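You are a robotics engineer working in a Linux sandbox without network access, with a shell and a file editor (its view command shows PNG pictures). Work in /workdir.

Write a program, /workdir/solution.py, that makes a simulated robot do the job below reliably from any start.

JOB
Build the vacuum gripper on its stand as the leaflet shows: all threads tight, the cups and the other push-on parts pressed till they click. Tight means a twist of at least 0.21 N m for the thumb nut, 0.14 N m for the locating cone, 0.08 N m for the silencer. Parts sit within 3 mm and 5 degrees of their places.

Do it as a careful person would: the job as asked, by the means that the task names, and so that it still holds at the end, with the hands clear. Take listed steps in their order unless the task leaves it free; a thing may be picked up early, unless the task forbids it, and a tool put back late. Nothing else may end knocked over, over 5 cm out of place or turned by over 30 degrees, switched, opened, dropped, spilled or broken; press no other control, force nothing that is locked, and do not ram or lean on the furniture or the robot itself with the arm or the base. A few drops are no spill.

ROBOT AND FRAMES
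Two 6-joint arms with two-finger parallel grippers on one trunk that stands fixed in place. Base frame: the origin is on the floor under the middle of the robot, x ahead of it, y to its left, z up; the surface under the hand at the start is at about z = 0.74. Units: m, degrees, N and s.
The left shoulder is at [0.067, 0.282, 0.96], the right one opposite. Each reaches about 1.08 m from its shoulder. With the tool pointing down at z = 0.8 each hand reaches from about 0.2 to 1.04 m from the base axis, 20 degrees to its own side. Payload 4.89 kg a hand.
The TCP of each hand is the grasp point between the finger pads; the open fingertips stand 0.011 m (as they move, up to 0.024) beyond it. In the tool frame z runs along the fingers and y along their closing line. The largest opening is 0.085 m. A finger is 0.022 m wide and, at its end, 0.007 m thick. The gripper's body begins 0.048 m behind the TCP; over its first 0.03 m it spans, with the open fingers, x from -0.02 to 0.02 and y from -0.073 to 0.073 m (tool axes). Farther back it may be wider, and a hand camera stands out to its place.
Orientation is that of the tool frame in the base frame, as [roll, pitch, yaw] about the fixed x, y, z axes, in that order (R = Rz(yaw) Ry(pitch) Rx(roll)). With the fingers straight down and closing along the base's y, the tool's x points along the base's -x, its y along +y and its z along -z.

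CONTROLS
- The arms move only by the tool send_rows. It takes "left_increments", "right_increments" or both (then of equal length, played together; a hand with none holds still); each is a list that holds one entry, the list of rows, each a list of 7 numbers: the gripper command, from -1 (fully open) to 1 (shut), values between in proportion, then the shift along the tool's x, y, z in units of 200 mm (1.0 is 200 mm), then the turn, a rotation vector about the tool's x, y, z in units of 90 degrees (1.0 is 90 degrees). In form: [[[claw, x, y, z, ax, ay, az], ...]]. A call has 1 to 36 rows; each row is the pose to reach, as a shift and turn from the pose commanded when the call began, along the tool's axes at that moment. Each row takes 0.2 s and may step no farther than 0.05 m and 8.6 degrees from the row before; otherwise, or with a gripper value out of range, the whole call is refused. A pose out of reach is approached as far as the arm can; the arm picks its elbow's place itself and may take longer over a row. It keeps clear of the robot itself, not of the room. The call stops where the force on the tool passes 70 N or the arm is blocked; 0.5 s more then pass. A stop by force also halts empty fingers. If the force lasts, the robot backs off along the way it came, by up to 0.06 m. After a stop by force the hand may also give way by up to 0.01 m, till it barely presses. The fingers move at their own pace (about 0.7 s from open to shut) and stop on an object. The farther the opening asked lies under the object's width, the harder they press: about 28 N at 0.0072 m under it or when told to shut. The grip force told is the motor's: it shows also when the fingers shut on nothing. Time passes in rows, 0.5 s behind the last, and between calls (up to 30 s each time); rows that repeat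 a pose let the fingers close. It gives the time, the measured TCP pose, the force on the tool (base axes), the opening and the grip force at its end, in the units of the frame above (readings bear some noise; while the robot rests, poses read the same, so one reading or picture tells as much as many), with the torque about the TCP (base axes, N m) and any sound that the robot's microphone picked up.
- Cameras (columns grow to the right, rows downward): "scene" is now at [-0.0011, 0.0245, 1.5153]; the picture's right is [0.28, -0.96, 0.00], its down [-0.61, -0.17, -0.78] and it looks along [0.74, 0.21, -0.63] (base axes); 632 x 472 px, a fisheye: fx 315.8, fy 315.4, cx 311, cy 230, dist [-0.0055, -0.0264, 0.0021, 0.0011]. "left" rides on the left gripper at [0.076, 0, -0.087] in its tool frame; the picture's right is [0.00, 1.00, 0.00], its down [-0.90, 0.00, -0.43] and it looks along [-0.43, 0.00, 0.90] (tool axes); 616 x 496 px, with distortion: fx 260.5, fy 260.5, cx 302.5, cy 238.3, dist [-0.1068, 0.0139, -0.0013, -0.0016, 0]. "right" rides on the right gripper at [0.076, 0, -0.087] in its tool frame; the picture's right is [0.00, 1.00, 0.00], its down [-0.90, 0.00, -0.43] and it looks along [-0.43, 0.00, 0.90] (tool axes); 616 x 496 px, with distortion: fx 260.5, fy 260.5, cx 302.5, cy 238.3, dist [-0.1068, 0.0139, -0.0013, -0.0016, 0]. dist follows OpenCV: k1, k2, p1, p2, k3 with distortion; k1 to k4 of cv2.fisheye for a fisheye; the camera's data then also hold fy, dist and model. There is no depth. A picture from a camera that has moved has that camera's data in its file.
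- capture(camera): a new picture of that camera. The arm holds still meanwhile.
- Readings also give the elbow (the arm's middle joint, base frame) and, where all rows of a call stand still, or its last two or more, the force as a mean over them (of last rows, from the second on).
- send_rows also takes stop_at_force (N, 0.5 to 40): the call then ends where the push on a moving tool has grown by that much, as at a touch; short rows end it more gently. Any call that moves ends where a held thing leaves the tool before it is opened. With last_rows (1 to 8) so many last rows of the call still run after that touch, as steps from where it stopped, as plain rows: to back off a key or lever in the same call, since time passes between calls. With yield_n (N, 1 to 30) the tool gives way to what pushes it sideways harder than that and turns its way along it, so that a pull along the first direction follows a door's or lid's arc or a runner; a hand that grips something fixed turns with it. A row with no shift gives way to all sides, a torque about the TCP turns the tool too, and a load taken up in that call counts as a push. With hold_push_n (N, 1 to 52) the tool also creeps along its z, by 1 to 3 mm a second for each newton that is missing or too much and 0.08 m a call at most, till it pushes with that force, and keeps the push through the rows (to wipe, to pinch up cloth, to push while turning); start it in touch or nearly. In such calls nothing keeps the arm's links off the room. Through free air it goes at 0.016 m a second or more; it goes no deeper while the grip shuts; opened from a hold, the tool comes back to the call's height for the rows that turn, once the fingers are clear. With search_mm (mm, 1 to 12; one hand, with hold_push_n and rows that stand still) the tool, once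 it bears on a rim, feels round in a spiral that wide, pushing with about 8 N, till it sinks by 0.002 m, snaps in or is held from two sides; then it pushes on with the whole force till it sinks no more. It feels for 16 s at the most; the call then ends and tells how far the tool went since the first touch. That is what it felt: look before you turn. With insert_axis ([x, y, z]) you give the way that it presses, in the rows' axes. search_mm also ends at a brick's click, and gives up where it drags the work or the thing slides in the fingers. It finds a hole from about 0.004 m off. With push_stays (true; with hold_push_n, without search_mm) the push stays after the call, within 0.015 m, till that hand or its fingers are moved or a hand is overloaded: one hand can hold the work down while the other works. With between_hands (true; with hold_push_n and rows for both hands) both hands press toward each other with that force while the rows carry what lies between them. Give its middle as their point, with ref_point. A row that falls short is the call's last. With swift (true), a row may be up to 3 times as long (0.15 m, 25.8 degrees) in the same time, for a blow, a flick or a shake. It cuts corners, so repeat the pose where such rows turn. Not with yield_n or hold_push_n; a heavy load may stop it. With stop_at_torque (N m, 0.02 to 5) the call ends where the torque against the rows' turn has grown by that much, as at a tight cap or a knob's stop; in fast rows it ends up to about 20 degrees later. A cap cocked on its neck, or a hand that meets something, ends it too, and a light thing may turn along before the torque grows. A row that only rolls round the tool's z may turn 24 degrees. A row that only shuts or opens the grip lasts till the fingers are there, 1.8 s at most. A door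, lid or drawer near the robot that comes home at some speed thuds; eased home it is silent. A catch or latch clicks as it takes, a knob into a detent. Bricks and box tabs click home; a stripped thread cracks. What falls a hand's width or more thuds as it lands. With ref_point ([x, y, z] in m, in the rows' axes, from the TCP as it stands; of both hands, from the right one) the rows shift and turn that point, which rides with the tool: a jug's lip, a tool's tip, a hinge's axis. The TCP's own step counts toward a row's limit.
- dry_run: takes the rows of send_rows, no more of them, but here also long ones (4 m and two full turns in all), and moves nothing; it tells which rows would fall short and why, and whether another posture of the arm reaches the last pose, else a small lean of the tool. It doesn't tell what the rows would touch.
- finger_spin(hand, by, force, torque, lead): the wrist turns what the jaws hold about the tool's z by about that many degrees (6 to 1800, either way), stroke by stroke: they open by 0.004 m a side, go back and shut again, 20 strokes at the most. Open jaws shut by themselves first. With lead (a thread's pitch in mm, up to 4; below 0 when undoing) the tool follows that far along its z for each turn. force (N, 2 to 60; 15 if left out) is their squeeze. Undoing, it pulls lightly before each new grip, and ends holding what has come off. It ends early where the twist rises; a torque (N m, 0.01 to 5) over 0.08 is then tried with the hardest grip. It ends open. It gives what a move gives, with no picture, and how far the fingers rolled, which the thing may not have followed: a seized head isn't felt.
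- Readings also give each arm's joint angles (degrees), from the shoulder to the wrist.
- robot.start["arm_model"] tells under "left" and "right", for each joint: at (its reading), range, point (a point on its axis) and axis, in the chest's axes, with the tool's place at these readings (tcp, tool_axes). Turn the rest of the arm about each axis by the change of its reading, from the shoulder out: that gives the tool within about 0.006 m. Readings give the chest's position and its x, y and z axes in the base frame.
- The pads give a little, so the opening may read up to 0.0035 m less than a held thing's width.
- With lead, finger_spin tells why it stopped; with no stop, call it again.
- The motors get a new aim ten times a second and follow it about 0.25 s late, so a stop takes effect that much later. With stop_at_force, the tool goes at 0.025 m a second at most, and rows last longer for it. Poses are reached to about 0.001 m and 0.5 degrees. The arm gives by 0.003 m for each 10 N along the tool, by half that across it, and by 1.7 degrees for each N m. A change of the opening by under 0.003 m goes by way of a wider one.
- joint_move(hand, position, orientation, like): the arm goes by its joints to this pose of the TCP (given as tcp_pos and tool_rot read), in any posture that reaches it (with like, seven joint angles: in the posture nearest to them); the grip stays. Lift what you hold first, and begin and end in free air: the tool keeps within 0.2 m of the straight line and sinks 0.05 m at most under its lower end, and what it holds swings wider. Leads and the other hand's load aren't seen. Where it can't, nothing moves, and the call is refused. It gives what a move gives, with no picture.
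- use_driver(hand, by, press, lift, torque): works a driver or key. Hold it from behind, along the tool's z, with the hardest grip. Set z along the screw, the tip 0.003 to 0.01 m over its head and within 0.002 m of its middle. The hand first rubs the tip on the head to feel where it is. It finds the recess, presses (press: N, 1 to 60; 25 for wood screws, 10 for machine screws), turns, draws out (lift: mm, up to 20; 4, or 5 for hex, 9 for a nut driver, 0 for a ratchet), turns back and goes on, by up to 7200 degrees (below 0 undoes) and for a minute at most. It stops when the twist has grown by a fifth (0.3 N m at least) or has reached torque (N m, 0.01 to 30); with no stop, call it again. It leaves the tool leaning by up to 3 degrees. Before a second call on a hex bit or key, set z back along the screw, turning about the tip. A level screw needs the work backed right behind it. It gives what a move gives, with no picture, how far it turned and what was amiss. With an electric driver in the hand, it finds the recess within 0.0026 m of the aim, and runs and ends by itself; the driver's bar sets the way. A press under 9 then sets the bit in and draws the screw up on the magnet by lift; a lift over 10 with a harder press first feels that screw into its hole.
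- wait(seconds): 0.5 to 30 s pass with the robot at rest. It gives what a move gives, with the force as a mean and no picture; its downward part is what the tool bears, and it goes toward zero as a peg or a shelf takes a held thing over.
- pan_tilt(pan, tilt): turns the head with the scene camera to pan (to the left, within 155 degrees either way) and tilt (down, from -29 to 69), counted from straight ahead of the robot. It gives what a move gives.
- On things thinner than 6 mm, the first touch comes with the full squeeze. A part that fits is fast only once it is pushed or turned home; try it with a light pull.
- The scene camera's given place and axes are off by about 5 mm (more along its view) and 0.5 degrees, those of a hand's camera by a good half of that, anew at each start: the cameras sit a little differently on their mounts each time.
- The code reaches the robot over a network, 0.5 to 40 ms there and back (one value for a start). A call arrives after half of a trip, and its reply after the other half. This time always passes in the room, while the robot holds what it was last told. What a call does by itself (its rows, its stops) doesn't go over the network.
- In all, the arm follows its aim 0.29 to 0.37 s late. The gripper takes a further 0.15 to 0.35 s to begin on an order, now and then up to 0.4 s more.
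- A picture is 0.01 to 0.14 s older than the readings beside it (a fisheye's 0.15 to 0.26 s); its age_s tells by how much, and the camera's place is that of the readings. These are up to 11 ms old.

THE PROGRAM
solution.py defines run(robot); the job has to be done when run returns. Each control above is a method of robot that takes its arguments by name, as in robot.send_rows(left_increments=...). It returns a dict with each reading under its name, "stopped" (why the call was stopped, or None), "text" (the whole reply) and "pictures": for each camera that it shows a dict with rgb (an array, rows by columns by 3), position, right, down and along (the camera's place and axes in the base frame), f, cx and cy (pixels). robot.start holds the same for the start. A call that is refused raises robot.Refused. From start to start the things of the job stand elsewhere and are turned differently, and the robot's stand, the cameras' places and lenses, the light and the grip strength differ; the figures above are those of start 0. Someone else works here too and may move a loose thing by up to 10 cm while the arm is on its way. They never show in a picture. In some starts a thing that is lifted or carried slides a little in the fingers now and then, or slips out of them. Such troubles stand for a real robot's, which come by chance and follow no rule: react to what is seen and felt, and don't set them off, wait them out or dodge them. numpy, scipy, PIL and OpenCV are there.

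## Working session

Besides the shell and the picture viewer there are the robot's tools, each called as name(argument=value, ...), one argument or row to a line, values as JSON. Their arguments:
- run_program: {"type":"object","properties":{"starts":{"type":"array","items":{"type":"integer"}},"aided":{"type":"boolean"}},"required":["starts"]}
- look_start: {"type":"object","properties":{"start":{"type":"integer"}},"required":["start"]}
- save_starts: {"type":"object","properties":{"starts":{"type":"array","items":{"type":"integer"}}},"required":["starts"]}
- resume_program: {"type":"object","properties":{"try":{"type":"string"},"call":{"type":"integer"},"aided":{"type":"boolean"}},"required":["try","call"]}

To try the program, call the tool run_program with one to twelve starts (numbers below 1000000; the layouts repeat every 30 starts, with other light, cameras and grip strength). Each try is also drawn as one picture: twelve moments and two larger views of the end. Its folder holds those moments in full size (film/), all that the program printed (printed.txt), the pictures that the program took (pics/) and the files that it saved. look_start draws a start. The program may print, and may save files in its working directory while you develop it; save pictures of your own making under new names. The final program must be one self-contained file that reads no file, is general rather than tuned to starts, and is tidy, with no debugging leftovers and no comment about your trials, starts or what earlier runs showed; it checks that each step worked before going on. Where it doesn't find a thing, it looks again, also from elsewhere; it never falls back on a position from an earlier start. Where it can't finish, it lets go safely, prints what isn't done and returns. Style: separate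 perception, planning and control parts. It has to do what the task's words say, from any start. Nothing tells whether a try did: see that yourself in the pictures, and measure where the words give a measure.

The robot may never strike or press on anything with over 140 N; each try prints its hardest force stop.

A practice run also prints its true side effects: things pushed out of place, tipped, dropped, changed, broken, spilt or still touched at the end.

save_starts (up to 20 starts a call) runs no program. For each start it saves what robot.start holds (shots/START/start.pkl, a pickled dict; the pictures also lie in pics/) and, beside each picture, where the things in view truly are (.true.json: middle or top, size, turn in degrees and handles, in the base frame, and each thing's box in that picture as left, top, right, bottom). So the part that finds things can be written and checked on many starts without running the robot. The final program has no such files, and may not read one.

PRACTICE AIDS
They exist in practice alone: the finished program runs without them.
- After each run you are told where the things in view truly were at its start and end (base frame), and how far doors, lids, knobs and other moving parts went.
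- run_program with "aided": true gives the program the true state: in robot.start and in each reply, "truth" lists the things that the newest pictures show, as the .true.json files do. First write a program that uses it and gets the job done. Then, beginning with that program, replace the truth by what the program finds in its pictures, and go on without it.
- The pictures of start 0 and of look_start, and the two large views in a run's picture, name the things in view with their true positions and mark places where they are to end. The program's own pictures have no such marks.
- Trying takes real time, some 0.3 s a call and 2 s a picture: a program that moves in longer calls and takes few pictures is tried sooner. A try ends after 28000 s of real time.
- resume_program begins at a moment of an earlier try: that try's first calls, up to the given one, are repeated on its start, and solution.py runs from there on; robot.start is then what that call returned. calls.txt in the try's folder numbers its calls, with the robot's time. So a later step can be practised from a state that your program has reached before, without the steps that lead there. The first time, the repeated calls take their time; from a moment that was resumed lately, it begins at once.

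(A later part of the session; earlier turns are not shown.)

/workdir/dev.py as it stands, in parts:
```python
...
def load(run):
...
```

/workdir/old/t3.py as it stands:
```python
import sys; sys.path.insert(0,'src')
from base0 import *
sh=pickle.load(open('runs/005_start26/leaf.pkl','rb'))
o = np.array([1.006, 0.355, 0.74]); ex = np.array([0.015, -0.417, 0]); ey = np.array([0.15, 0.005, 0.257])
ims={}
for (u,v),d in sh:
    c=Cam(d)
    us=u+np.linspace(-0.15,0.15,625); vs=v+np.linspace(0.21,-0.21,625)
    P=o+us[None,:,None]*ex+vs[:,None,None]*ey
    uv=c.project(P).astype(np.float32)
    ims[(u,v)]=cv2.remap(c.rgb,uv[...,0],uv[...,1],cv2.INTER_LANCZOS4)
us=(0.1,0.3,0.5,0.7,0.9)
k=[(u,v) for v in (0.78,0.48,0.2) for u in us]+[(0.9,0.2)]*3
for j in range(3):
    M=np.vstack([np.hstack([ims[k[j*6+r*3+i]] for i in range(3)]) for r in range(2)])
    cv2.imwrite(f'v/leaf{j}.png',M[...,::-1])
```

```bash
cd /workdir; cat p/d_planning.py; cat t3.py; cat build.py dev.py
```

```text
# ======================================================================================
# Planning
# ======================================================================================

FINGER_ROOM = 0.009     # how much wider than a part the fingers open
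LOOSE_TOP = 0.08        # the hand travels above the tallest loose part


class Relief:
    """The height of the things above each spot of the bench."""

    CELL, CORNER, SHAPE = 0.002, np.array([0.3, -0.95]), (560, 950)

    def __init__(self, things):
        self.heights, self._widened = np.full(self.SHAPE, TABLE, np.float32), {}
        for thing in things:
            cells = self.cells(apply(thing.pose, thing.kind.hull))
            window = tuple(slice(max(index.min() - 8, 0), min(index.max() + 9, size)) for index, size in zip(cells, self.SHAPE))
            x, y = np.mgrid[window] * self.CELL + self.CORNER[:, None, None]
            tops = 2 - thing.depth(np.dstack([x, y, np.full(x.shape, 2.0)]), -UP)
            self.heights[window] = np.maximum(self.heights[window], tops)

    def cells(self, points):
        return tuple(np.clip(np.rint((points[..., k] - self.CORNER[k]) / self.CELL), 0, self.SHAPE[k] - 1).astype(int) for k in (0, 1))

    def overlap(self, points, margin):
        """By how much each set of points has to rise to clear all that lies within the margin beside it."""
        if margin not in self._widened:
            size = 2 * round(margin / self.CELL) + 1
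            self._widened[margin] = cv2.dilate(self.heights, cv2.getStructuringElement(cv2.MORPH_ELLIPSE, (size, size)))
        return (self._widened[margin][self.cells(points)] - points[..., 2]).max(-1)

    def room(self, points):
        """The level distance from each point to the nearest thing."""
        return cv2.distanceTransform((self.heights <= TABLE + MM).astype(np.uint8), cv2.DIST_L2, 5)[self.cells(points)] * self.CELL


@functools.cache
def hand_points(gap):
    """Points on the hand's outline, closest together at the fingertips."""
    points = []
    for box in gripper(gap) + CAMERA_HOUSING:
        step = 0.004 if box.high[2] > 0 else 0.008
        axes = [np.linspace(low, high, math.ceil((high - low) / step) + 1) for low, high in zip(box.low, box.high)]
        lattice = np.stack(np.meshgrid(*axes), axis=-1).reshape(-1, 3)
        points.append(lattice[np.isclose(lattice, box.high).any(1) | np.isclose(lattice, box.low)[:, :2].any(1)])
    return np.vstack(points)


def grasp_on(kind, pitch, flipped, lying):
    """The tool in the frame of a part. `pitch` counts from coming down along the part's axis."""
    tool = tool_pose((0, 0, 0), 180 * flipped, pitch) @ frame((0, 0, 0.008 - fingertip(kind.width)))
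    corners = apply(tool, [(x, 0, fingertip(kind.width)) for x in (-0.011, 0.011)])
    along = kind.grip - corners[:, 2].min() if abs(pitch) <= 90 else kind.high[2] - 0.005 - corners[:, 2].max()
    downward = np.sign(tool[0, 2]) * lying
    too_deep = max((corners[:, 0] * downward).max() - (kind.high[0] - 0.0025), 0)
    return shifted(tool, (-downward * too_deep, 0, along))


def stance(pose):
    """How a part rests: "upright", "lying" or "inverted"."""
    return "upright" if pose[2, 2] > 0.99 else "inverted" if pose[2, 2] < -0.99 else "lying"


def alike(kind, pose):
    """The poses in which a part looks the same, with its y level."""
    if not kind.round:
        turns = (0, 180) if kind is CROSS_ARM else (0,)
    elif stance(pose) != "lying":
        turns = range(0, 360, 6)
    else:
        across = pose[:3, :3].T @ np.cross(UP, pose[:3, 2])
        turns = (heading(across) - 90, heading(across) + 90)
    poses = [pose @ frame(turn=(0, 0, turn)) for turn in turns]
    if kind is SPRING and stance(pose) == "lying":
        poses += [other @ frame(2 * kind.middle, (0, 180, 0)) for other in poses]
    return np.array(poses)


@dataclass(frozen=True)
class Grip:
    """One way of holding a part."""
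    side: str
    pitch: float
    flipped: bool
    lying: bool

    def on(self, kind):
        return grasp_on(kind, self.pitch, self.flipped, self.lying)


@dataclass
class Move:
    """A part goes from `start` to `goal` in one grip: to the seat of `step`, or else to a spot on the bench."""
    part: Thing
    grip: Grip
    start: np.ndarray
    goal: np.ndarray
    cost: float
    step: Step = None


class Planner:
    """Chooses hands, grips, spots on the bench and ways."""

    DETOUR = 4.0    # the cost of setting a part down once more

    def __init__(self, arms, scene):
        self.arms, self.scene = arms, scene
        self.failed = []

    def grips(self, kind, lying=False, pitches=None):
        pitches = pitches or range(-150 if lying else -60, 151 if lying else 61, 5)
        return [Grip(side, pitch, flipped, lying) for side in self.arms for pitch in pitches
                for flipped in ((False,) if kind.round else (False, True))]

    def ways(self, kind, pose, relief, grips, step=None):
        """For each grip that works on a part at this pose: its cost, and the pose that the part counts as having."""
        poses, points, found = alike(kind, pose), hand_points(kind.width + FINGER_ROOM), {}
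        threaded = step is not None and step.joint == "thread"
        for grip in grips:
            arm, tools = self.arms[grip.side], poses @ grip.on(kind)
            pitch = np.degrees(np.arccos(np.clip(-tools[:, 2, 2], -1, 1)))
            slack, roll = np.minimum(arm.slack(tools), arm.slack(raised(tools, 0.05)) + 0.003), arm.roll(tools)
            usable = (pitch < 62) & (slack > 0.003) & (abs(roll) < arm.ROLL_LIMIT) & (tools[:, 1, 3] * arm.outward > -0.3)
            index = np.flatnonzero(usable & (abs(tools[:, 2, 1]) < 0.2))
            if not len(index) or (threaded and grip.pitch):
                continue
            costs = (pitch / (20 if step else 30)) ** 2 + np.clip(1 - slack / 0.02, 0, 1) * 2
            costs += abs(roll - 150) / 100 if threaded else (roll / 170) ** 4 * 0.5 + abs(roll) / 900
            for side, tool in self.failed:
                costs += 2 * (side == grip.side) * (np.linalg.norm((tools - tool)[:, :3] * (1, 1, 1, 20), axis=(1, 2)) < 0.6)
            hand, wrist = apply_each(tools[index], points), arm.underside(tools[index])
            if np.isfinite(Thing(kind, poses[index[0]]).depth(hand[0], UP, 0.001)).any():
                continue
            for margin, cost in ((0.002, np.inf), (0.004, 3), (0.008, 1), (0.014, 0.3)):
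                costs[index] += np.where(relief.overlap(hand, margin) > -0.001, cost, 0)
            costs[index] += np.where(relief.overlap(wrist, 0.014) > -0.005, np.inf, 0)
            costs[index] += 2 * (relief.overlap(hand[:, points[:, 2] < -0.05], 0.014) > -0.012)
            best = index[costs[index].argmin()]
            if np.isfinite(costs[best]):
                found[grip] = float(costs[best]), poses[best]
        return found

    def at_seat(self, step, obstacles):
        seat = raised(self.scene.seat(step), 0.007 if step.kind is CROSS_ARM else 0.001)
        return self.ways(step.kind, seat, Relief(obstacles), self.grips(step.kind), step)

    def next_move(self, part, step):
        """The next move that brings a part, or one that blocks it, nearer to having it at its seat."""
        kind, obstacles = part.kind, self.scene.without(part)
        relief, onward = Relief(obstacles), self.at_seat(step, obstacles)
        if stance(part.pose) != "upright":
            return self.right_up(part, onward) or self.unblock(part)
        picks = self.ways(kind, part.pose, relief, self.grips(kind))
        moves = [Move(part, grip, picks[grip][1], onward[grip][1], picks[grip][0] + onward[grip][0], step) for grip in picks if grip in onward]
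        direct = min(moves, key=lambda move: move.cost, default=None)
        if direct and direct.cost < self.DETOUR + min(cost for cost, _ in onward.values()):
            return direct
        relay = self.to_bench(part, 0, picks, onward, self.scene.seat(step))
        return min(filter(None, (direct, relay)), key=lambda move: move.cost, default=None) or self.unblock(part)

    def right_up(self, part, onward):
        """Stands a fallen part up, or else lays it where it can be stood up."""
        if not part.kind.round:
            return None
        picks = self.ways(part.kind, part.pose, Relief(self.scene.without(part)), self.grips(part.kind, lying=True))
        steep = {grip: way for grip, way in picks.items() if 35 <= abs(grip.pitch) <= 50}
        tipping = {grip: (0, None) for grip in self.grips(part.kind, True, (-45, -40, 40, 45))}
        return (self.to_bench(part, 0, steep, onward) or self.to_bench(part, 0, steep)
                or self.to_bench(part, 90, picks, tipping))

    def aside(self, part, away_from=None):
        """Moves a part to a free spot, just as it rests."""
        lying = stance(part.pose) != "upright"
        picks = self.ways(part.kind, part.pose, Relief(self.scene.without(part)), self.grips(part.kind, lying))
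        step = next(step for step in STEPS if step.kind is part.kind and step not in self.scene.built)
        onward = None if lying else self.at_seat(step, self.scene.without(part))
        return (self.to_bench(part, 90 * lying, picks, onward, self.scene.seat(step), away_from)
                or self.to_bench(part, 90 * lying, picks, away_from=away_from))

    def unblock(self, part):
        """Moves the neighbour that most hinders taking a part."""
        grips = self.grips(part.kind, stance(part.pose) != "upright")
        neighbours = sorted((other for other in self.scene.loose if other is not part), key=lambda other: distance(other.pose, part.pose))
        neighbours = [other for other in neighbours[:6] if distance(other.pose, part.pose) < 0.3]
        neighbours.sort(key=lambda other: not self.ways(part.kind, part.pose, Relief(self.scene.without(part, other)), grips))
        return next(filter(None, (self.aside(other, part) for other in neighbours)), None)

    def to_bench(self, part, tilt, picks, onward=None, bound_for=None, away_from=None):
        """The cheapest move to a free spot, from which one of the onward grips can take the part further."""
        kind, moves = part.kind, []
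        if not picks or onward == {}:
            return None
        picks, onward = cheapest(picks), onward and cheapest(onward)
        relief = Relief(self.scene.without(part) + self.scene.to_come(kind))
        for remoteness, spot in self.spots(part, tilt, relief, [*picks], [*(onward or ())], bound_for, away_from):
            puts = self.ways(kind, spot, relief, picks)
            takes = self.ways(kind, spot, relief, onward) if puts and onward else {}
            further = min((takes[grip][0] + onward[grip][0] for grip in takes), default=np.inf) if onward else 0
            if np.isfinite(further):
                moves += [Move(part, grip, picks[grip][1], puts[grip][1], picks[grip][0] + puts[grip][0] + further + remoteness + self.DETOUR)
                          for grip in puts]
            if len({id(move.goal.base) for move in moves}) >= 5:
                break
        return min(moves, key=lambda move: move.cost, default=None)

    def spots(self, part, tilt, relief, first_grips, then_grips, bound_for, away_from):
        """Free places on the bench, the handiest first, each with its cost."""
        kind = part.kind
        places = np.array([(x, y, TABLE) for x in np.arange(0.62, 1.0, 0.02) for y in np.arange(-0.7, 0.7, 0.02)])
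        room, inland = relief.room(places) - kind.high[1], self.scene.inland(places)
        costs = np.linalg.norm(places - part.middle, axis=1) + 40 * np.maximum(0.06 - room, 0) + 15 * np.maximum(0.1 - inland, 0)
        costs += np.linalg.norm(places - bound_for[:3, 3], axis=1) if bound_for is not None else 0
        for grips in filter(None, (first_grips, then_grips)):
            slack = [self.arms[side].slack(np.array([tool_pose(place, 0) for place in places + 0.04 * UP])) for side in {grip.side for grip in grips}]
            costs += 40 * np.maximum(0.025 - np.max(slack, axis=0), 0)
        usable = (room > 0.015) & (inland > 0.035)
        if away_from is not None:
            usable &= np.linalg.norm(places - away_from.middle, axis=1) > distance(part.pose, away_from.pose) + 0.1
        costs[~usable] = np.inf
        for _ in range(40):
            best = costs.argmin()
            if not np.isfinite(costs[best]):
                return
            for turn in (0,) if kind.round and not tilt else range(0, 360, 30):
                spot = frame(places[best], (0, 0, turn)) @ kind.resting(tilt)
                footprint = apply(spot, kind.hull) * (1, 1, 0) + (TABLE + 0.002) * UP
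                if relief.overlap(footprint, 0.014) < 0 and self.scene.inland(footprint).min() > 0.01:
                    yield costs[best], spot
            costs[np.linalg.norm(places - places[best], axis=1) < 0.03] = np.inf

    def in_the_way(self):
        """The loose parts that would end up under the growing gripper, or be hemmed in by it."""
        found = []
        for part in self.scene.loose:
            if distance(part.pose, self.scene.stand.pose) > 0.2 + 2 * part.kind.radius + 0.15 or part.kind is BEAM:
                continue
            standing = self.scene.without(*self.scene.loose)
            later = Relief(standing + self.scene.to_come(part.kind))
            footprint = apply(part.pose, part.kind.hull) * (1, 1, 0) + (TABLE + 0.002) * UP
            grips = self.grips(part.kind, stance(part.pose) != "upright")
            now, then = (min((cost for cost, _ in self.ways(part.kind, part.pose, relief, grips).values()), default=np.inf)
                         for relief in (Relief(standing), later))
            if Relief(self.scene.to_come(part.kind)).overlap(footprint, 0.008) > 0 or then > now + self.DETOUR:
                found.append(part)
        return found

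    def route(self, side, start, goal, gap, part=None, hold=None):
        """Up, across just above all things, and down."""
        arm, relief = self.arms[side], Relief(self.scene.without(part))
        points = hand_points(round(gap, 3))[::3]
        if part is not None:
            points = np.vstack([points, apply(hold, part.kind.hull)])
        height = min(start[2, 3], goal[2, 3])
        for _ in range(2):
            ends = [arm.drawn_in(raised(pose, max(height - pose[2, 3], 0))) for pose in (start, goal)]
            across = np.array([arm.drawn_in(pose) for pose in [ends[0], *arm.between(*ends, step=0.02)]])
            hand = apply_each(across, points)
            lift = np.max([relief.overlap(hand, 0.024) + 0.012, relief.overlap(arm.underside(across), 0.024) + 0.012,
                           TABLE + LOOSE_TOP - hand[..., 2].min(1)], axis=0)
            height = max(height, (across[:, 2, 3] + lift).max())
        ends = [arm.drawn_in(raised(pose, max(height - pose[2, 3], 0))) for pose in (start, goal)]
        step = 0.04 if part is None else 0.03
        legs = [[arm.drawn_in(pose) for pose in arm.between(a, b, step)] for a, b in zip([start, *ends], [*ends, goal]) if not np.allclose(a, b, atol=1e-4)]
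        return [pose for leg in legs for pose in leg + leg[-1:]] or [goal]


def cheapest(ways, count=4):
    """The few cheapest ways of each hand."""
    ranked = sorted(ways, key=lambda grip: ways[grip][0])
    return {grip: ways[grip] for side in ("left", "right") for grip in [grip for grip in ranked if grip.side == side][:count]}
from dev import *
KN={v:k for k,v in vars(lib_).items() if isinstance(v,Kind)}
for run in [(RUNS+['runs/018_start1'])[int(i)] for i in sys.argv[1].split(',')]:
    views,cams,T,st=load(run); t0=time.time()
    bench=find_bench(views); found=[]; out=[]
    def seek(kinds):
        for v in views: v.explain(bench,found+[Thing(PROP,f.pose) for f in found[:1]])
        for k in kinds:
            p,s=find(views,k); 
            if p is None: out.append(k.name+' none'); continue
            t=Thing(k,p); found.append(t); out.append('%s %.2f'%(k.name[:3],s))
            for v in views: v.add(t)
    seek([LEAFLET,STAND,BEAM,CROSS_ARM,CROSS_ARM,EJECTOR]); t1=time.time()
    st_=found[1]; a=heading(st_.pose[:,0]); st_.pose=st_.pose@frame(turn=(0,0,round((-90-a)/90)*90))
    l0=found[0].pose.copy(); refine(views,[Body(found[:1],(30,30,0,0,0,5))],found,(16,10,6,3)); out.append('dl%.0f'%(1000*distance(l0,found[0].pose)))
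    refine(views,[Body([t],(5,5,0,0,0,3)) for t in found[1:]],found,(10,7,4,3),cams); t2=time.time()
    seek([CONE,CONE,SENSOR,FILTER,PLUG,NUT,NUT,CUP,CUP,CUP,CUP,SILENCER]+[SPRING]*4); t3=time.time()
    before=[t.pose.copy() for t in found]
    refine(views,[Body([t],(1,1,0,0,0,1)) for t in found[1:]],found,(4,3,2),cams); t4=time.time()
    for t in found:
        if t.kind.keys:
            tr=[x for x in T if x.kind is t.kind]
            if tr and tr[0].pose[:,0]@t.pose[:,0]<0: t.pose=t.pose@frame(turn=(0,0,180))
            o=Thing(t.kind,t.pose@frame(turn=(0,0,180))); out.append('[%.2f/%.2f]'%(key_marks(views,t,found),key_marks(views,o,[x for x in found if x is not t]+[o])))
    err=lambda ps:max((min(distance(t.pose,p) for p,f in zip(ps,found) if f.kind is t.kind)*1000,t.kind.name) for t in T)
    print(run[-2:],*([' '.join(out)] if len(sys.argv)>2 else [o for o in out if o[0] in '[d']),'err %.1f %s'%err(before),'%.1f %s'%err([f.pose for f in found]),'stand',found[1].pose[:2,3]*1000,round(heading(found[1].pose[:,0]),1),'leaf',found[0].pose[:2,3]*1000,round(heading(found[0].pose[:,0]),1))
    for v in views: v.explain(bench,found+[Thing(PROP,f.pose) for f in found[:1]])
    print('   extra',[(lambda r:(round(r[1],2),r[0][:2,3].round(2).tolist()) if r[1]>.3 else 0)(find(views,k)) for k in (CUP,SILENCER,SPRING)],'spots',[np.round(s[:2],2).tolist() for v in views for s in v.strange_spots()][:0])
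    pickle.dump(dict(things=[(KN[t.kind],t.pose) for t in found],mounts=[c.mount for c in cams]),open(run+'/fit.pkl','wb'))
overlay([views[i] for i in (2,4,7,12,15,17)],found)
import glob,sys
def source(upto='z'):
    s=''.join(open(f).read() for f in sorted(glob.glob('/workdir/p/*.py')) if f.split('/')[-1][0]<=upto)
    return s.replace('#PAINTS#\n',open('/workdir/paints.txt').read())
if __name__=='__main__':
    s=source()
    for f in sys.argv[1:]: s+='\n'+open(f).read()
    open('/workdir/solution.py','w').write(s); print(len(s.split('\n')),'lines')
import sys,os,glob,pickle,time
os.environ.setdefault('OPENBLAS_NUM_THREADS','1')
sys.path.insert(0,'/workdir'); import build
open('/workdir/lib_.py','w').write(build.source(os.environ.get('UPTO','z')))
from lib_ import *
import lib_
np.set_printoptions(suppress=True,precision=2,linewidth=220)
NAMES={'gripper beam':BEAM,'cross arm':CROSS_ARM,'vacuum ejector':EJECTOR,'thumb nut':NUT,'silencer':SILENCER,'vacuum filter':FILTER,'air coupling':PLUG,'part sensor':SENSOR,'locating cone':CONE,'coil spring':SPRING,'bellows cup':CUP}
def load(run):
    D=pickle.load(open(run+'/survey.pkl','rb')); cams={}; views=[]; truth={}
    for s in D['shots']:
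        pic=dict(s['pic']); pic['rgb']=cv2.imdecode(pic['rgb'],1)
        if s['side'] not in cams: cams[s['side']]=Camera(pic,s['tool'])
        v=View(cams[s['side']],pic['rgb'],s['tool'],s['gap']); v.name=s['name']; v.side=s['side']; v.rgb=pic['rgb']; views.append(v)
        for t in s['truth']:
            if t['name'] in NAMES: truth[t['name'],round(t['centre'][0],2),round(t['centre'][1],2)]=t
    T=[]
    for t in truth.values():
        k=NAMES[t['name']]; th=Thing(k,frame((*t['centre'][:2],TABLE),(0,0,t['yaw']+(90 if k is CROSS_ARM else 0))))
        if not any(distance(th.pose,o.pose)<.005 for o in T): T.append(th)
    return views,list(cams.values()),T,D['start']
def overlay(views,things,name='a',scale=1,cols=3,crop=(0,0,616,400),scene=None):
    ims=[]
    for v in views:
        im=cv2.resize(v.image,None,fx=scale,fy=scale,interpolation=cv2.INTER_CUBIC)
        for t in things:
            P=sightings(v,t,scene or things,2)[0]
            if len(P):
                for u in v.project(P): cv2.circle(im,tuple(np.round(((u+.5)*scale-.5)*16).astype(int)),12,(255,0,255),-1,cv2.LINE_AA,4)
        ims.append(im[crop[1]*scale:crop[3]*scale,crop[0]*scale:crop[2]*scale])
    while len(ims)%cols: ims.append(ims[0]*0)
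    cv2.imwrite(f'/workdir/v/{name}.png',np.vstack([np.hstack(ims[k:k+cols]) for k in range(0,len(ims),cols)])[...,::-1])
RUNS=sorted(glob.glob('/workdir/runs/019_*'))
```

```bash
cd /workdir; cat src/exp2.py; cat src/collect.py; cat t5.py; cat paints.txt
```

```text
def tip(gap): return 0.011 - 0.0434 + math.sqrt(0.0571**2 - (gap / 2 - 0.0054)**2)
def ori(yaw, lean=(0, 0)):
    return Rot.from_rotvec([lean[1], -lean[0], 0], degrees=True).as_matrix() @ down(yaw)
class H(Arm):
    def __init__(self, robot, side):
        super().__init__(robot, side); self.reset(); self.claw = 1 - 2 * min(self.gap, .085) / .085 if robot.start[side + '_gripper_force'] < 5 else 1
    def reset(self): self.cp, self.cR, self.var = self.p.copy(), self.R.copy(), 1.0
    def yawlean(self):
        R = self.cR
        z = R[:, 2]; a = np.cross([0, 0, -1], z); s = np.linalg.norm(a)
        rv = a / max(s, 1e-9) * math.atan2(s, -z[2])
        Q = Rot.from_rotvec(rv).as_matrix().T @ R
        yaw = math.degrees(math.atan2(-Q[1, 0], -Q[0, 0]))
        q = self.r[self.side + '_joint angles']
        g = q[6] - q[0] if self.side == 'left' else q[0] - q[6]
        return g + (yaw - g + 180) % 360 - 180, np.degrees([-rv[1], rv[0]])
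    def move(self, p, yaw=None, lean=None, step=0.045, **kw):
        y0, l0 = self.yawlean()
        yaw = y0 if yaw is None else yaw; lean = l0 if lean is None else np.array(lean, float)
        p = np.array(p, float); p0 = self.cp
        n = max(1, math.ceil(max(np.linalg.norm(p - p0) / step, math.hypot(yaw - y0, np.linalg.norm(lean - l0)) / 8)))
        ps = [(p0 + (p - p0) * t, ori(y0 + (yaw - y0) * t, l0 + (lean - l0) * t)) for t in (np.arange(n) + 1) / n]
        m = 21 if abs(yaw - y0) > 160 else 36
        for k in range(0, n, m):
            rows = [[self.claw, *(self.cR.T @ (a - self.cp) / .2), *(Rot.from_matrix(self.cR.T @ b).as_rotvec(degrees=True) / 90)] for a, b in ps[k:k + m]]
            r = self.send(rows, **kw); a, b = ps[k:k + m][-1]
            if r['stopped'] or np.linalg.norm(a - self.p) > .004: self.reset(); break
            self.var += (np.linalg.norm(a - self.cp) / .2)**2 + .05; g = self.var / (self.var + 1); self.var *= 1 - g
            self.cp = a + g * (self.p - a); self.cR = Rot.from_rotvec(g * Rot.from_matrix(self.R @ b.T).as_rotvec()).as_matrix() @ b
        return r
    def fine(self, p, yaw, lean=(0, 0), tol=.0005, n=5):
        for i in range(n):
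            if i: self.cp = self.cp + .5 * (self.p - self.cp)
            self.move(p, yaw, lean)
            if np.hypot(*(self.p - p)[:2]) < tol: break
    def grip(self, gap):
        self.claw = float(np.clip(1 - 2 * gap / 0.085, -1, 1))
        return self.send([[self.claw, 0, 0, 0, 0, 0, 0]])
    def push(self, n, rows=8, **kw):
        self.send([[self.claw, 0, 0, 0, 0, 0, 0]] * rows, hold_push_n=n, **kw); self.reset()
    def say(self, tag, z=None):
        r = self.r
        skip = ('left_', 'right_', 'chest', 'head', 'time_s', 'left joints allow', 'right joints allow')
        extra = [l.replace("the commanded pose now lies on the row's line, as far along as the tool got", '').replace('the force on the tool changed by as much as was asked', 'F') for l in r['text'].split('\n') if not l.startswith(skip)]
        print(tag, 't', r['time_s'], 'p', np.round(self.p * 1000, 1), '' if z is None else 'd %s' % np.round((self.p - z) * 1000, 1), 'yaw %.1f' % r[self.side + '_tool_rot'][2], 'f', self.f, 'm', self.m, 'gap', self.gap, r[self.side + '_gripper_force'], extra or '')
    def pick(self, at, width, h, yaw, lean=(0, 0), extra=0.011):
        z = ori(yaw, lean)[:, 2]
        p = np.array(at) + [0, 0, h] - z * tip(width)
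        self.move([*self.cp[:2], max(self.cp[2], .95)])
        self.move([*p[:2], .95], yaw, lean); self.grip(width + extra)
        self.move(p + [0, 0, .06], yaw, lean); self.fine(p + [0, 0, .05], yaw, lean); self.move(p, yaw, lean, step=.005, stop_at_force=4); self.fine(p, yaw, lean)
        self.grip(0); self.say('grip', p)
        self.off = self.p - at; self.off[:2] -= ((self.off - (p - at)) @ self.R[:, 1]) * self.R[:2, 1]; self.w = width
        self.move([*p[:2], .95])
SHOTS = []
def shot(robot, h, tag):
    d = robot.capture(camera=h.side)['pictures'][h.side]
    SHOTS.append(dict(name=tag, side=h.side, pic=d, p=h.p, R=h.R, gap=h.gap))
    pickle.dump(SHOTS, open('shots.pkl', 'wb'))
ST = np.array([.8548, .0502, .785])
def seat(x, y, z): return ST + Rz(-90.5) @ np.array([x, y, z]) / 1000

def put(h, at, yaw=0, lean=(0, 0)):
    g = np.array(at) + h.off
    h.move([*g[:2], .95], yaw, lean); h.move(g + [0, 0, .006], yaw, lean)
    h.move(g - [0, 0, .004], yaw, lean, step=.002, stop_at_force=3); h.say('put', g)
    h.grip(h.w + .015); h.move([*g[:2], .95])
def mate(h, at, entry, yaw=0, lean=(0, 0), n=10, need=.002):
    g = np.array(at) + h.off
    h.move([*g[:2], .96], yaw, lean); h.move(g + [0, 0, entry + .012], yaw, lean); h.fine(g + [0, 0, entry + .004], yaw, lean); h.say('hover', g)
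    h.move(g - [0, 0, .004], yaw, lean, step=.002, stop_at_force=3); h.say('insert', g)
    h.ax = [float(v) for v in h.cR.T @ [0, 0, -1]]
    if h.p[2] - g[2] > entry - need: h.push(n, search_mm=3, insert_axis=h.ax); h.say('search', g)
    return g
def press(h, g, forces=(5, 10, 15, 20, 25, 30)):
    for n in forces:
        h.push(n, rows=5, insert_axis=h.ax); h.say('push%d' % n, g)
        if 'click' in h.r['text']: print(h.r.keys()); break
def leave(robot, h, g, rad=.03):
    h.grip(h.w + .012); h.move(h.cp + [0, 0, .07]); truth(robot, h, g, rad)
def truth(robot, h, at, rad=.03):
    r = robot.capture(camera=h.side); d = r['pictures'][h.side]
    SHOTS.append(dict(name='', side=h.side, pic=d, p=h.p, R=h.R, gap=h.gap)); pickle.dump(SHOTS, open('shots.pkl', 'wb'))
    for t in r.get('truth', []):
        if np.hypot(*(np.array(t['centre'][:2]) - at[:2])) < rad: print('   T', t['name'], t['centre'], t['yaw'], t['tilt'], t['foot_top_z'])
def spin(robot, h, g, torque, lead=1.25, n=4, by=1800):
    for i in range(n):
        h.take(robot.finger_spin(hand=h.side, by=by, lead=lead, torque=torque)); h.reset(); h.say('spin', g)
        truth(robot, h, g)
        if h.r['fingers rolled'] < by - 30: break
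    h.claw = 1 - 2 * h.gap / .085
import pickle
class Hand:
    def __init__(self, robot, side):
        self.robot, self.side, self.arm = robot, side, Arm(robot.start, side)
        self.claw = -1.0
        self._note(robot.start)
        self.aim, self.doubt = self.tool, 1.0
    def _note(self, reply):
        self.reply = reply
        self.tool = frame(reply[self.side + "_tcp_pos"])
        self.tool[:3, :3] = Rotation.from_euler("xyz", reply[self.side + "_tool_rot"], degrees=True).as_matrix()
        self.gap = reply[self.side + "_finger_gap"]
    def follow(self, poses, **options):
        poses = list(poses) + poses[-1:]
        for first in range(0, len(poses), 18):
            part = poses[first:first + 18]
            steps = [inverse(self.aim) @ pose for pose in part]
            rows = [[self.claw, *map(float, step[:3, 3] / 0.2), *map(float, turn_of(step) / 90)] for step in steps]
            self._note(self.robot.send_rows(**{self.side + "_increments": [rows]}, **options))
            if self.reply['stopped']: print(self.reply['stopped'])
            self.aim = self.tool
            if np.linalg.norm(self.tool[:3,3]-part[-1][:3,3])>.008: print('short', np.round(self.tool[:3,3]-part[-1][:3,3],3), [l[:120] for l in self.reply['text'].split('\n') if not l.startswith(('left','right','chest','head','time'))])
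    def go(self, pose):
        self.follow([self.arm.drawn_in(p) for p in self.arm.between(self.aim, pose)])
def run(robot):
    S = []
    H = {s: Hand(robot, s) for s in ('left', 'right')}
    def shot(h, name):
        r = robot.capture(camera=h.side); d = dict(r['pictures'][h.side]); d['rgb'] = cv2.imencode('.png', d['rgb'])[1]
        S.append(dict(name=name, side=h.side, pic=d, tool=h.tool, gap=h.gap, truth=r.get('truth')))
    sg = dict(left=1, right=-1)
    for s, h in H.items(): h.go(tool_pose([.45, .6 * sg[s], 1.05], 0))
    for s, h in H.items():
        k = sg[s]
        for y in (.55, .33, .11): h.go(tool_pose([.76, y * k, .97], 0)); shot(h, 'near')
        for turn in (-135, -45, 45, 135):
            p = [.82, .05, .91]
            h.go(tool_pose(p, h.arm.azimuth(tool_pose(p, 0)) + turn * k)); shot(h, 'cal')
        h.go(tool_pose([.82, .11 * k, .97], 0))
        for y in (.11, .33, .55): h.go(tool_pose([.95, y * k, .96], 0, 18)); shot(h, 'far')
        h.go(tool_pose([.45, .6 * k, 1.05], 0))
    pickle.dump(dict(shots=S, start={k: v for k, v in robot.start.items() if k != 'pictures'}), open('survey.pkl', 'wb'))
from dev import *
def scene_of(run):
    D=pickle.load(open(run+'/fit.pkl','rb')); T=[Thing(getattr(lib_,k),p) for k,p in D['things']]
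    y=round(T[1].pose[1,3],2)
    sc=Scene(Thing(Kind('bench',[Box('bench',(-345,345),(-640,640),(-1,0))]),frame((.965,y,TABLE))),[T[0],Thing(PROP,T[0].pose)]); sc.stand=T[1]; sc.loose=T[2:]
    st=pickle.load(open(run+'/survey.pkl','rb'))['start']
    return sc,Planner({s:Arm(st,s) for s in ('left','right')},sc)
def do(sc,m):
    tp=yaw_pitch(m.start@m.grip.on(m.part.kind))[1]
    m.part.pose=m.goal if m.step is None else sc.seat(m.step)
    if m.step: sc.loose.remove(m.part); sc.built[m.step]=m.part
    return '%s%s%s%d(%.0f)'%('' if m.step else '~',m.part.kind.name[:3],m.grip.side[0].upper(),m.grip.pitch,m.cost)
if __name__=='__main__':
  for run in [(RUNS+['runs/018_start1'])[int(i)] for i in sys.argv[1].split(',')]:
    sc,pl=scene_of(run); out=[]; t0=time.time()
    for _ in range(12):
        w=pl.in_the_way()
        if not w: break
        m=next(filter(None,(pl.aside(p) for p in w)),None) or pl.unblock(w[0])
        if m is None: out.append('STUCK '+w[0].kind.name); break
        out.append(do(sc,m))
    out.append('|')
    for step in STEPS:
        for _ in range(5):
            ms=[pl.next_move(p,step) for p in sorted([p for p in sc.loose if p.kind is step.kind],key=lambda p:distance(p.pose,sc.seat(step)))[:1]]
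            m=ms[0]
            if m is None: out.append('STUCK '+step.name); break
            out.append(do(sc,m))
            if m.step: break
        if step not in sc.built: break
    print(run[-2:],len(out)-1,'%.0fs'%(time.time()-t0),*out)
# The shades of the paints, as mixtures: weight, means of redness, blueness and lightness, and their spreads.
PAINTS = {
    "bench": [(0.0, 0.18, 0.03, 0.11, 0.04, 0.03, 0.27), (0.04, 0.01, 0.0, -0.49, 0.03, 0.02, 0.26),
              (0.95, 0.0, -0.0, -0.02, 0.03, 0.02, 0.15)],
    "dark": [(0.11, 0.12, 0.04, -1.45, 0.06, 0.04, 0.38), (0.89, 0.2, 0.11, -0.68, 0.03, 0.03, 0.24)],
    "teal": [(0.36, 0.05, 0.11, -0.71, 0.03, 0.03, 0.4), (0.64, 0.07, 0.11, -0.24, 0.05, 0.02, 0.23)],
    "steel": [(0.38, 0.22, -0.04, -0.31, 0.18, 0.11, 0.26), (0.62, 0.2, 0.1, -0.19, 0.03, 0.03, 0.51)],
    "bar": [(0.12, 0.56, -0.11, -0.59, 0.17, 0.1, 0.37), (0.2, 0.06, 0.02, -0.63, 0.05, 0.03, 0.35),
            (0.68, 0.2, 0.1, 0.2, 0.03, 0.02, 0.23)],
    "coil": [(0.14, 0.13, 0.04, -0.66, 0.05, 0.03, 0.38), (0.86, 0.17, 0.08, -0.04, 0.03, 0.03, 0.27)],
    "grey": [(0.31, 0.11, 0.06, -0.73, 0.04, 0.03, 0.21), (0.69, 0.18, 0.11, -0.13, 0.03, 0.02, 0.26)],
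    "white": [(0.3, 0.17, -0.01, -0.11, 0.03, 0.03, 0.2), (0.7, 0.2, 0.03, 0.35, 0.03, 0.03, 0.18)],
    "paper": [(0.17, 0.24, 0.05, -0.02, 0.14, 0.1, 0.29), (0.83, 0.19, 0.09, 0.55, 0.03, 0.03, 0.15)],
    "brass": [(0.41, 0.1, -0.29, -0.75, 0.06, 0.07, 0.17), (0.46, 0.27, -0.21, -0.28, 0.04, 0.04, 0.24),
              (0.13, 0.2, -0.06, -0.19, 0.06, 0.08, 0.52)],
    "yellow": [(0.27, 0.15, -0.58, -0.52, 0.03, 0.08, 0.18), (0.73, 0.2, -0.6, -0.09, 0.03, 0.08, 0.21)],
    "green": [(0.74, -0.57, -0.34, -0.5, 0.06, 0.03, 0.33), (0.26, -0.39, -0.25, -0.22, 0.08, 0.04, 0.39)],
    "red": [(0.28, 1.09, -0.19, -1.17, 0.11, 0.05, 0.21), (0.42, 1.28, -0.09, -0.67, 0.06, 0.03, 0.23),
            (0.29, 0.75, -0.03, -0.53, 0.32, 0.05, 0.4)],
    "blue": [(0.29, -0.45, 0.52, -1.03, 0.06, 0.04, 0.18), (0.63, -0.26, 0.59, -0.44, 0.04, 0.04, 0.25),
             (0.08, -0.21, 0.43, -0.5, 0.08, 0.08, 0.48)],
    "orange": [(0.63, 0.8, -0.45, -0.21, 0.04, 0.06, 0.19), (0.37, 0.71, -0.3, -0.02, 0.06, 0.08, 0.16)],
}
```

```bash
cd /workdir; ls runs/015_start0 runs/014_start0; head -c 3000 runs/015_start0/printed.txt; echo; tail -n 5 runs/015_start0/calls.txt | cut -c1-400; python - <<'E'
import pickle
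D=pickle.load(open('shots/0/start.pkl','rb'))
print(D.keys()); print(D['text'][:1500])
E
```

```text
runs/014_start0:
calls.txt
film
film.png
pics
printed.txt
shots.pkl
solution.py

runs/015_start0:
calls.txt
film
film.png
pics
printed.txt
shots.pkl
solution.py
grip t 486.3 p [659.5 206.  772.6] d [0.2 0.3 0.7] yaw 89.8 f [-1.   0.   0.6] m [-0.07  0.02  0.05] gap 0.0302 27.8 
hover t 494.7 p [855.2  50.8 857.4] d [ 0.4  0.3 13.8] yaw 89.9 f [ 0.8 -0.3 -2.4] m [ 0.   -0.01  0.  ] gap 0.0302 28.0 
insert t 496.4 p [855.2  50.5 851.9] d [ 0.4 -0.   8.3] yaw 89.9 f [-0.2  0.1 -1.4] m [-0.06 -0.01 -0.01] gap 0.0302 27.7 ['stopped in row 6 (left hand): F; ']
search t 498.6 p [854.7  50.1 843.4] d [-0.1 -0.4 -0.2] yaw 89.8 f [ 1.1 -0.8  0. ] m [-0.01 -0.06  0.04] gap 0.0302 27.4 ['the left tool went since the first touch: [0.0, -0.0001, -0.0008]', 'heard: snap', 'stopped in row 8 (left hand): it sank and bears again, or is held from two sides; the commanded pose is now the measured one']
push5 t 500.3 p [854.7  50.1 843.4] d [-0.1 -0.4 -0.2] yaw 89.8 f [-0.2  0.5  4.2] m [-0.04 -0.02 -0.04] gap 0.0302 27.9 
push10 t 502.0 p [854.7  50.1 843.4] d [-0.1 -0.4 -0.2] yaw 89.9 f [-1.6  0.8  7.5] m [-0.02  0.06 -0.02] gap 0.0302 27.8 
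push15 t 503.6 p [854.7  50.1 843.4] d [-0.1 -0.4 -0.2] yaw 89.8 f [-2.2  0.1 12.9] m [-0.04  0.1  -0.06] gap 0.0302 27.8 
push20 t 505.4 p [854.7  50.1 843.4] d [-0.1 -0.4 -0.2] yaw 89.9 f [-3.3  1.9 17.5] m [ 0.08  0.14 -0.01] gap 0.0302 27.3 
push25 t 507.0 p [854.7  50.1 843.3] d [-0.1 -0.4 -0.3] yaw 89.9 f [-5.6  2.6 22.5] m [ 0.08  0.12 -0.03] gap 0.0302 27.8 
push30 t 508.7 p [855.3  49.7 838.8] d [ 0.5 -0.8 -4.8] yaw 89.9 f [-5.3  2.2 22.2] m [0.08 0.15 0.03] gap 0.0302 27.6 
   T gripper beam [0.855, 0.05, 0.811] -90.0 0 [0.785, 0.837]
   T vacuum ejector [0.855, 0.05, 0.83] -90.0 0 [0.811, 0.849]
grip t 526.3 p [660.5 119.5 776.5] d [0.8 0.3 0. ] yaw -179.7 f [ 0.2 -0.8  0.4] m [ 0.01 -0.02 -0.05] gap 0.0209 28.2 
hover t 531.5 p [856.3  75.2 888.3] d [ 0.5 -0.  13.8] yaw 179.9 f [ 0.2 -0.7  0.3] m [-0.01  0.    0.05] gap 0.0204 27.6 
insert t 532.7 p [856.3  75.6 886.1] d [ 0.5  0.4 11.6] yaw 179.9 f [-1.4 -0.1  0.8] m [-0.02  0.04 -0.02] gap 0.0204 27.5 ['stopped in row 3 (left hand): F; ']
search t 541.6 p [853.   74.4 882. ] d [-2.8 -0.8  7.5] yaw 179.5 f [1.5 0.6 1. ] m [-0.01 -0.04 -0.05] gap 0.0204 27.6 ['the left tool went since the first touch: [-0.0032, -0.001, -0.0037]', 'heard: pop', 'stopped in row 8 (left hand): it sank and bears again, or is held from two sides; the commanded pose is now the measured one']
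   T gripper beam [0.855, 0.05, 0.811] -90.0 0 [0.785, 0.837]
   T vacuum ejector [0.854, 0.049, 0.83] -90.0 1 [0.811, 0.85]
spin t 593.7 p [854.6  74.3 881.3] d [-1.2 -0.9  6.8] yaw 179.9 f [ 0.  -0.1  1. ] m [ 0.03  0.01 -0.01] gap 0.0316 0.2 ['fingers rolled: 720.0', 'strokes: 6']
   T gripper beam [0.855, 0.05, 0.811] -90.0 0 [0.785, 0.837]
   T vacuum ejector [0.854, 0.049, 0.831] -90.0 0 [0.812, 0.85]
spin t 630.6 p [853.   74.8 881.2] d [-2.8 -0.4  6.7] yaw -178.9 f [ 0.1 -0.5 -1.1] m [0.   0.   0.01] gap 0.0316 0.1 ['fingers rolled: 351.0', 'strokes: 5', 'stopped: the twist at the wrist rose to the torque asked for']
   T gripper beam [0.855, 0.05, 0.
435 922.3 s finger_spin
436 922.3 s capture
437 923.8 s send_rows
438 924.9 s send_rows
439 924.9 s capture
dict_keys(['stopped', 'text', 'time_s', 'left_tcp_pos', 'left_tool_rot', 'left_ft_force', 'left_moment', 'left_finger_gap', 'left_gripper_force', 'left_joint angles', 'left_elbow', 'right_tcp_pos', 'right_tool_rot', 'right_ft_force', 'right_moment', 'right_finger_gap', 'right_gripper_force', 'right_joint angles', 'right_elbow', 'chest position', 'chest axes', 'head pan, tilt', 'pictures', 'arm_model'])
time_s: 0.0
left_tcp_pos: [0.6329, 0.3134, 1.0485]
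left_tool_rot: [-180.0, 0.0, 180.0]
left_ft_force: [0.5, 0.4, 0.8]
left_moment: [0.03, 0.0, 0.01]
left_finger_gap: 0.0851
left_gripper_force: 0.1
left_joint angles: [-2.8, 11.5, 0.0, 91.2, 102.7, 90.0, -2.8]
left_elbow: [0.144, 0.4157, 1.3783]
right_tcp_pos: [0.607, -0.2395, 1.0072]
right_tool_rot: [-180.0, 0.0, -180.0]
right_ft_force: [-0.4, -0.9, -0.4]
right_moment: [0.0, 0.0, 0.02]
right_finger_gap: 0.0851
right_gripper_force: 0.0
right_joint angles: [4.8, 12.1, 0.0, 96.7, 108.8, 90.0, 4.8]
right_elbow: [0.1477, -0.407, 1.3754]
chest position: [0.0001, -0.0001, 0.9601]
chest axes: [[1.0, 0.0, 0.0], [0.0, 1.0, 0.0], [0.0, 0.0, 1.0]]
head pan, tilt: [16.1, 39.2]
```

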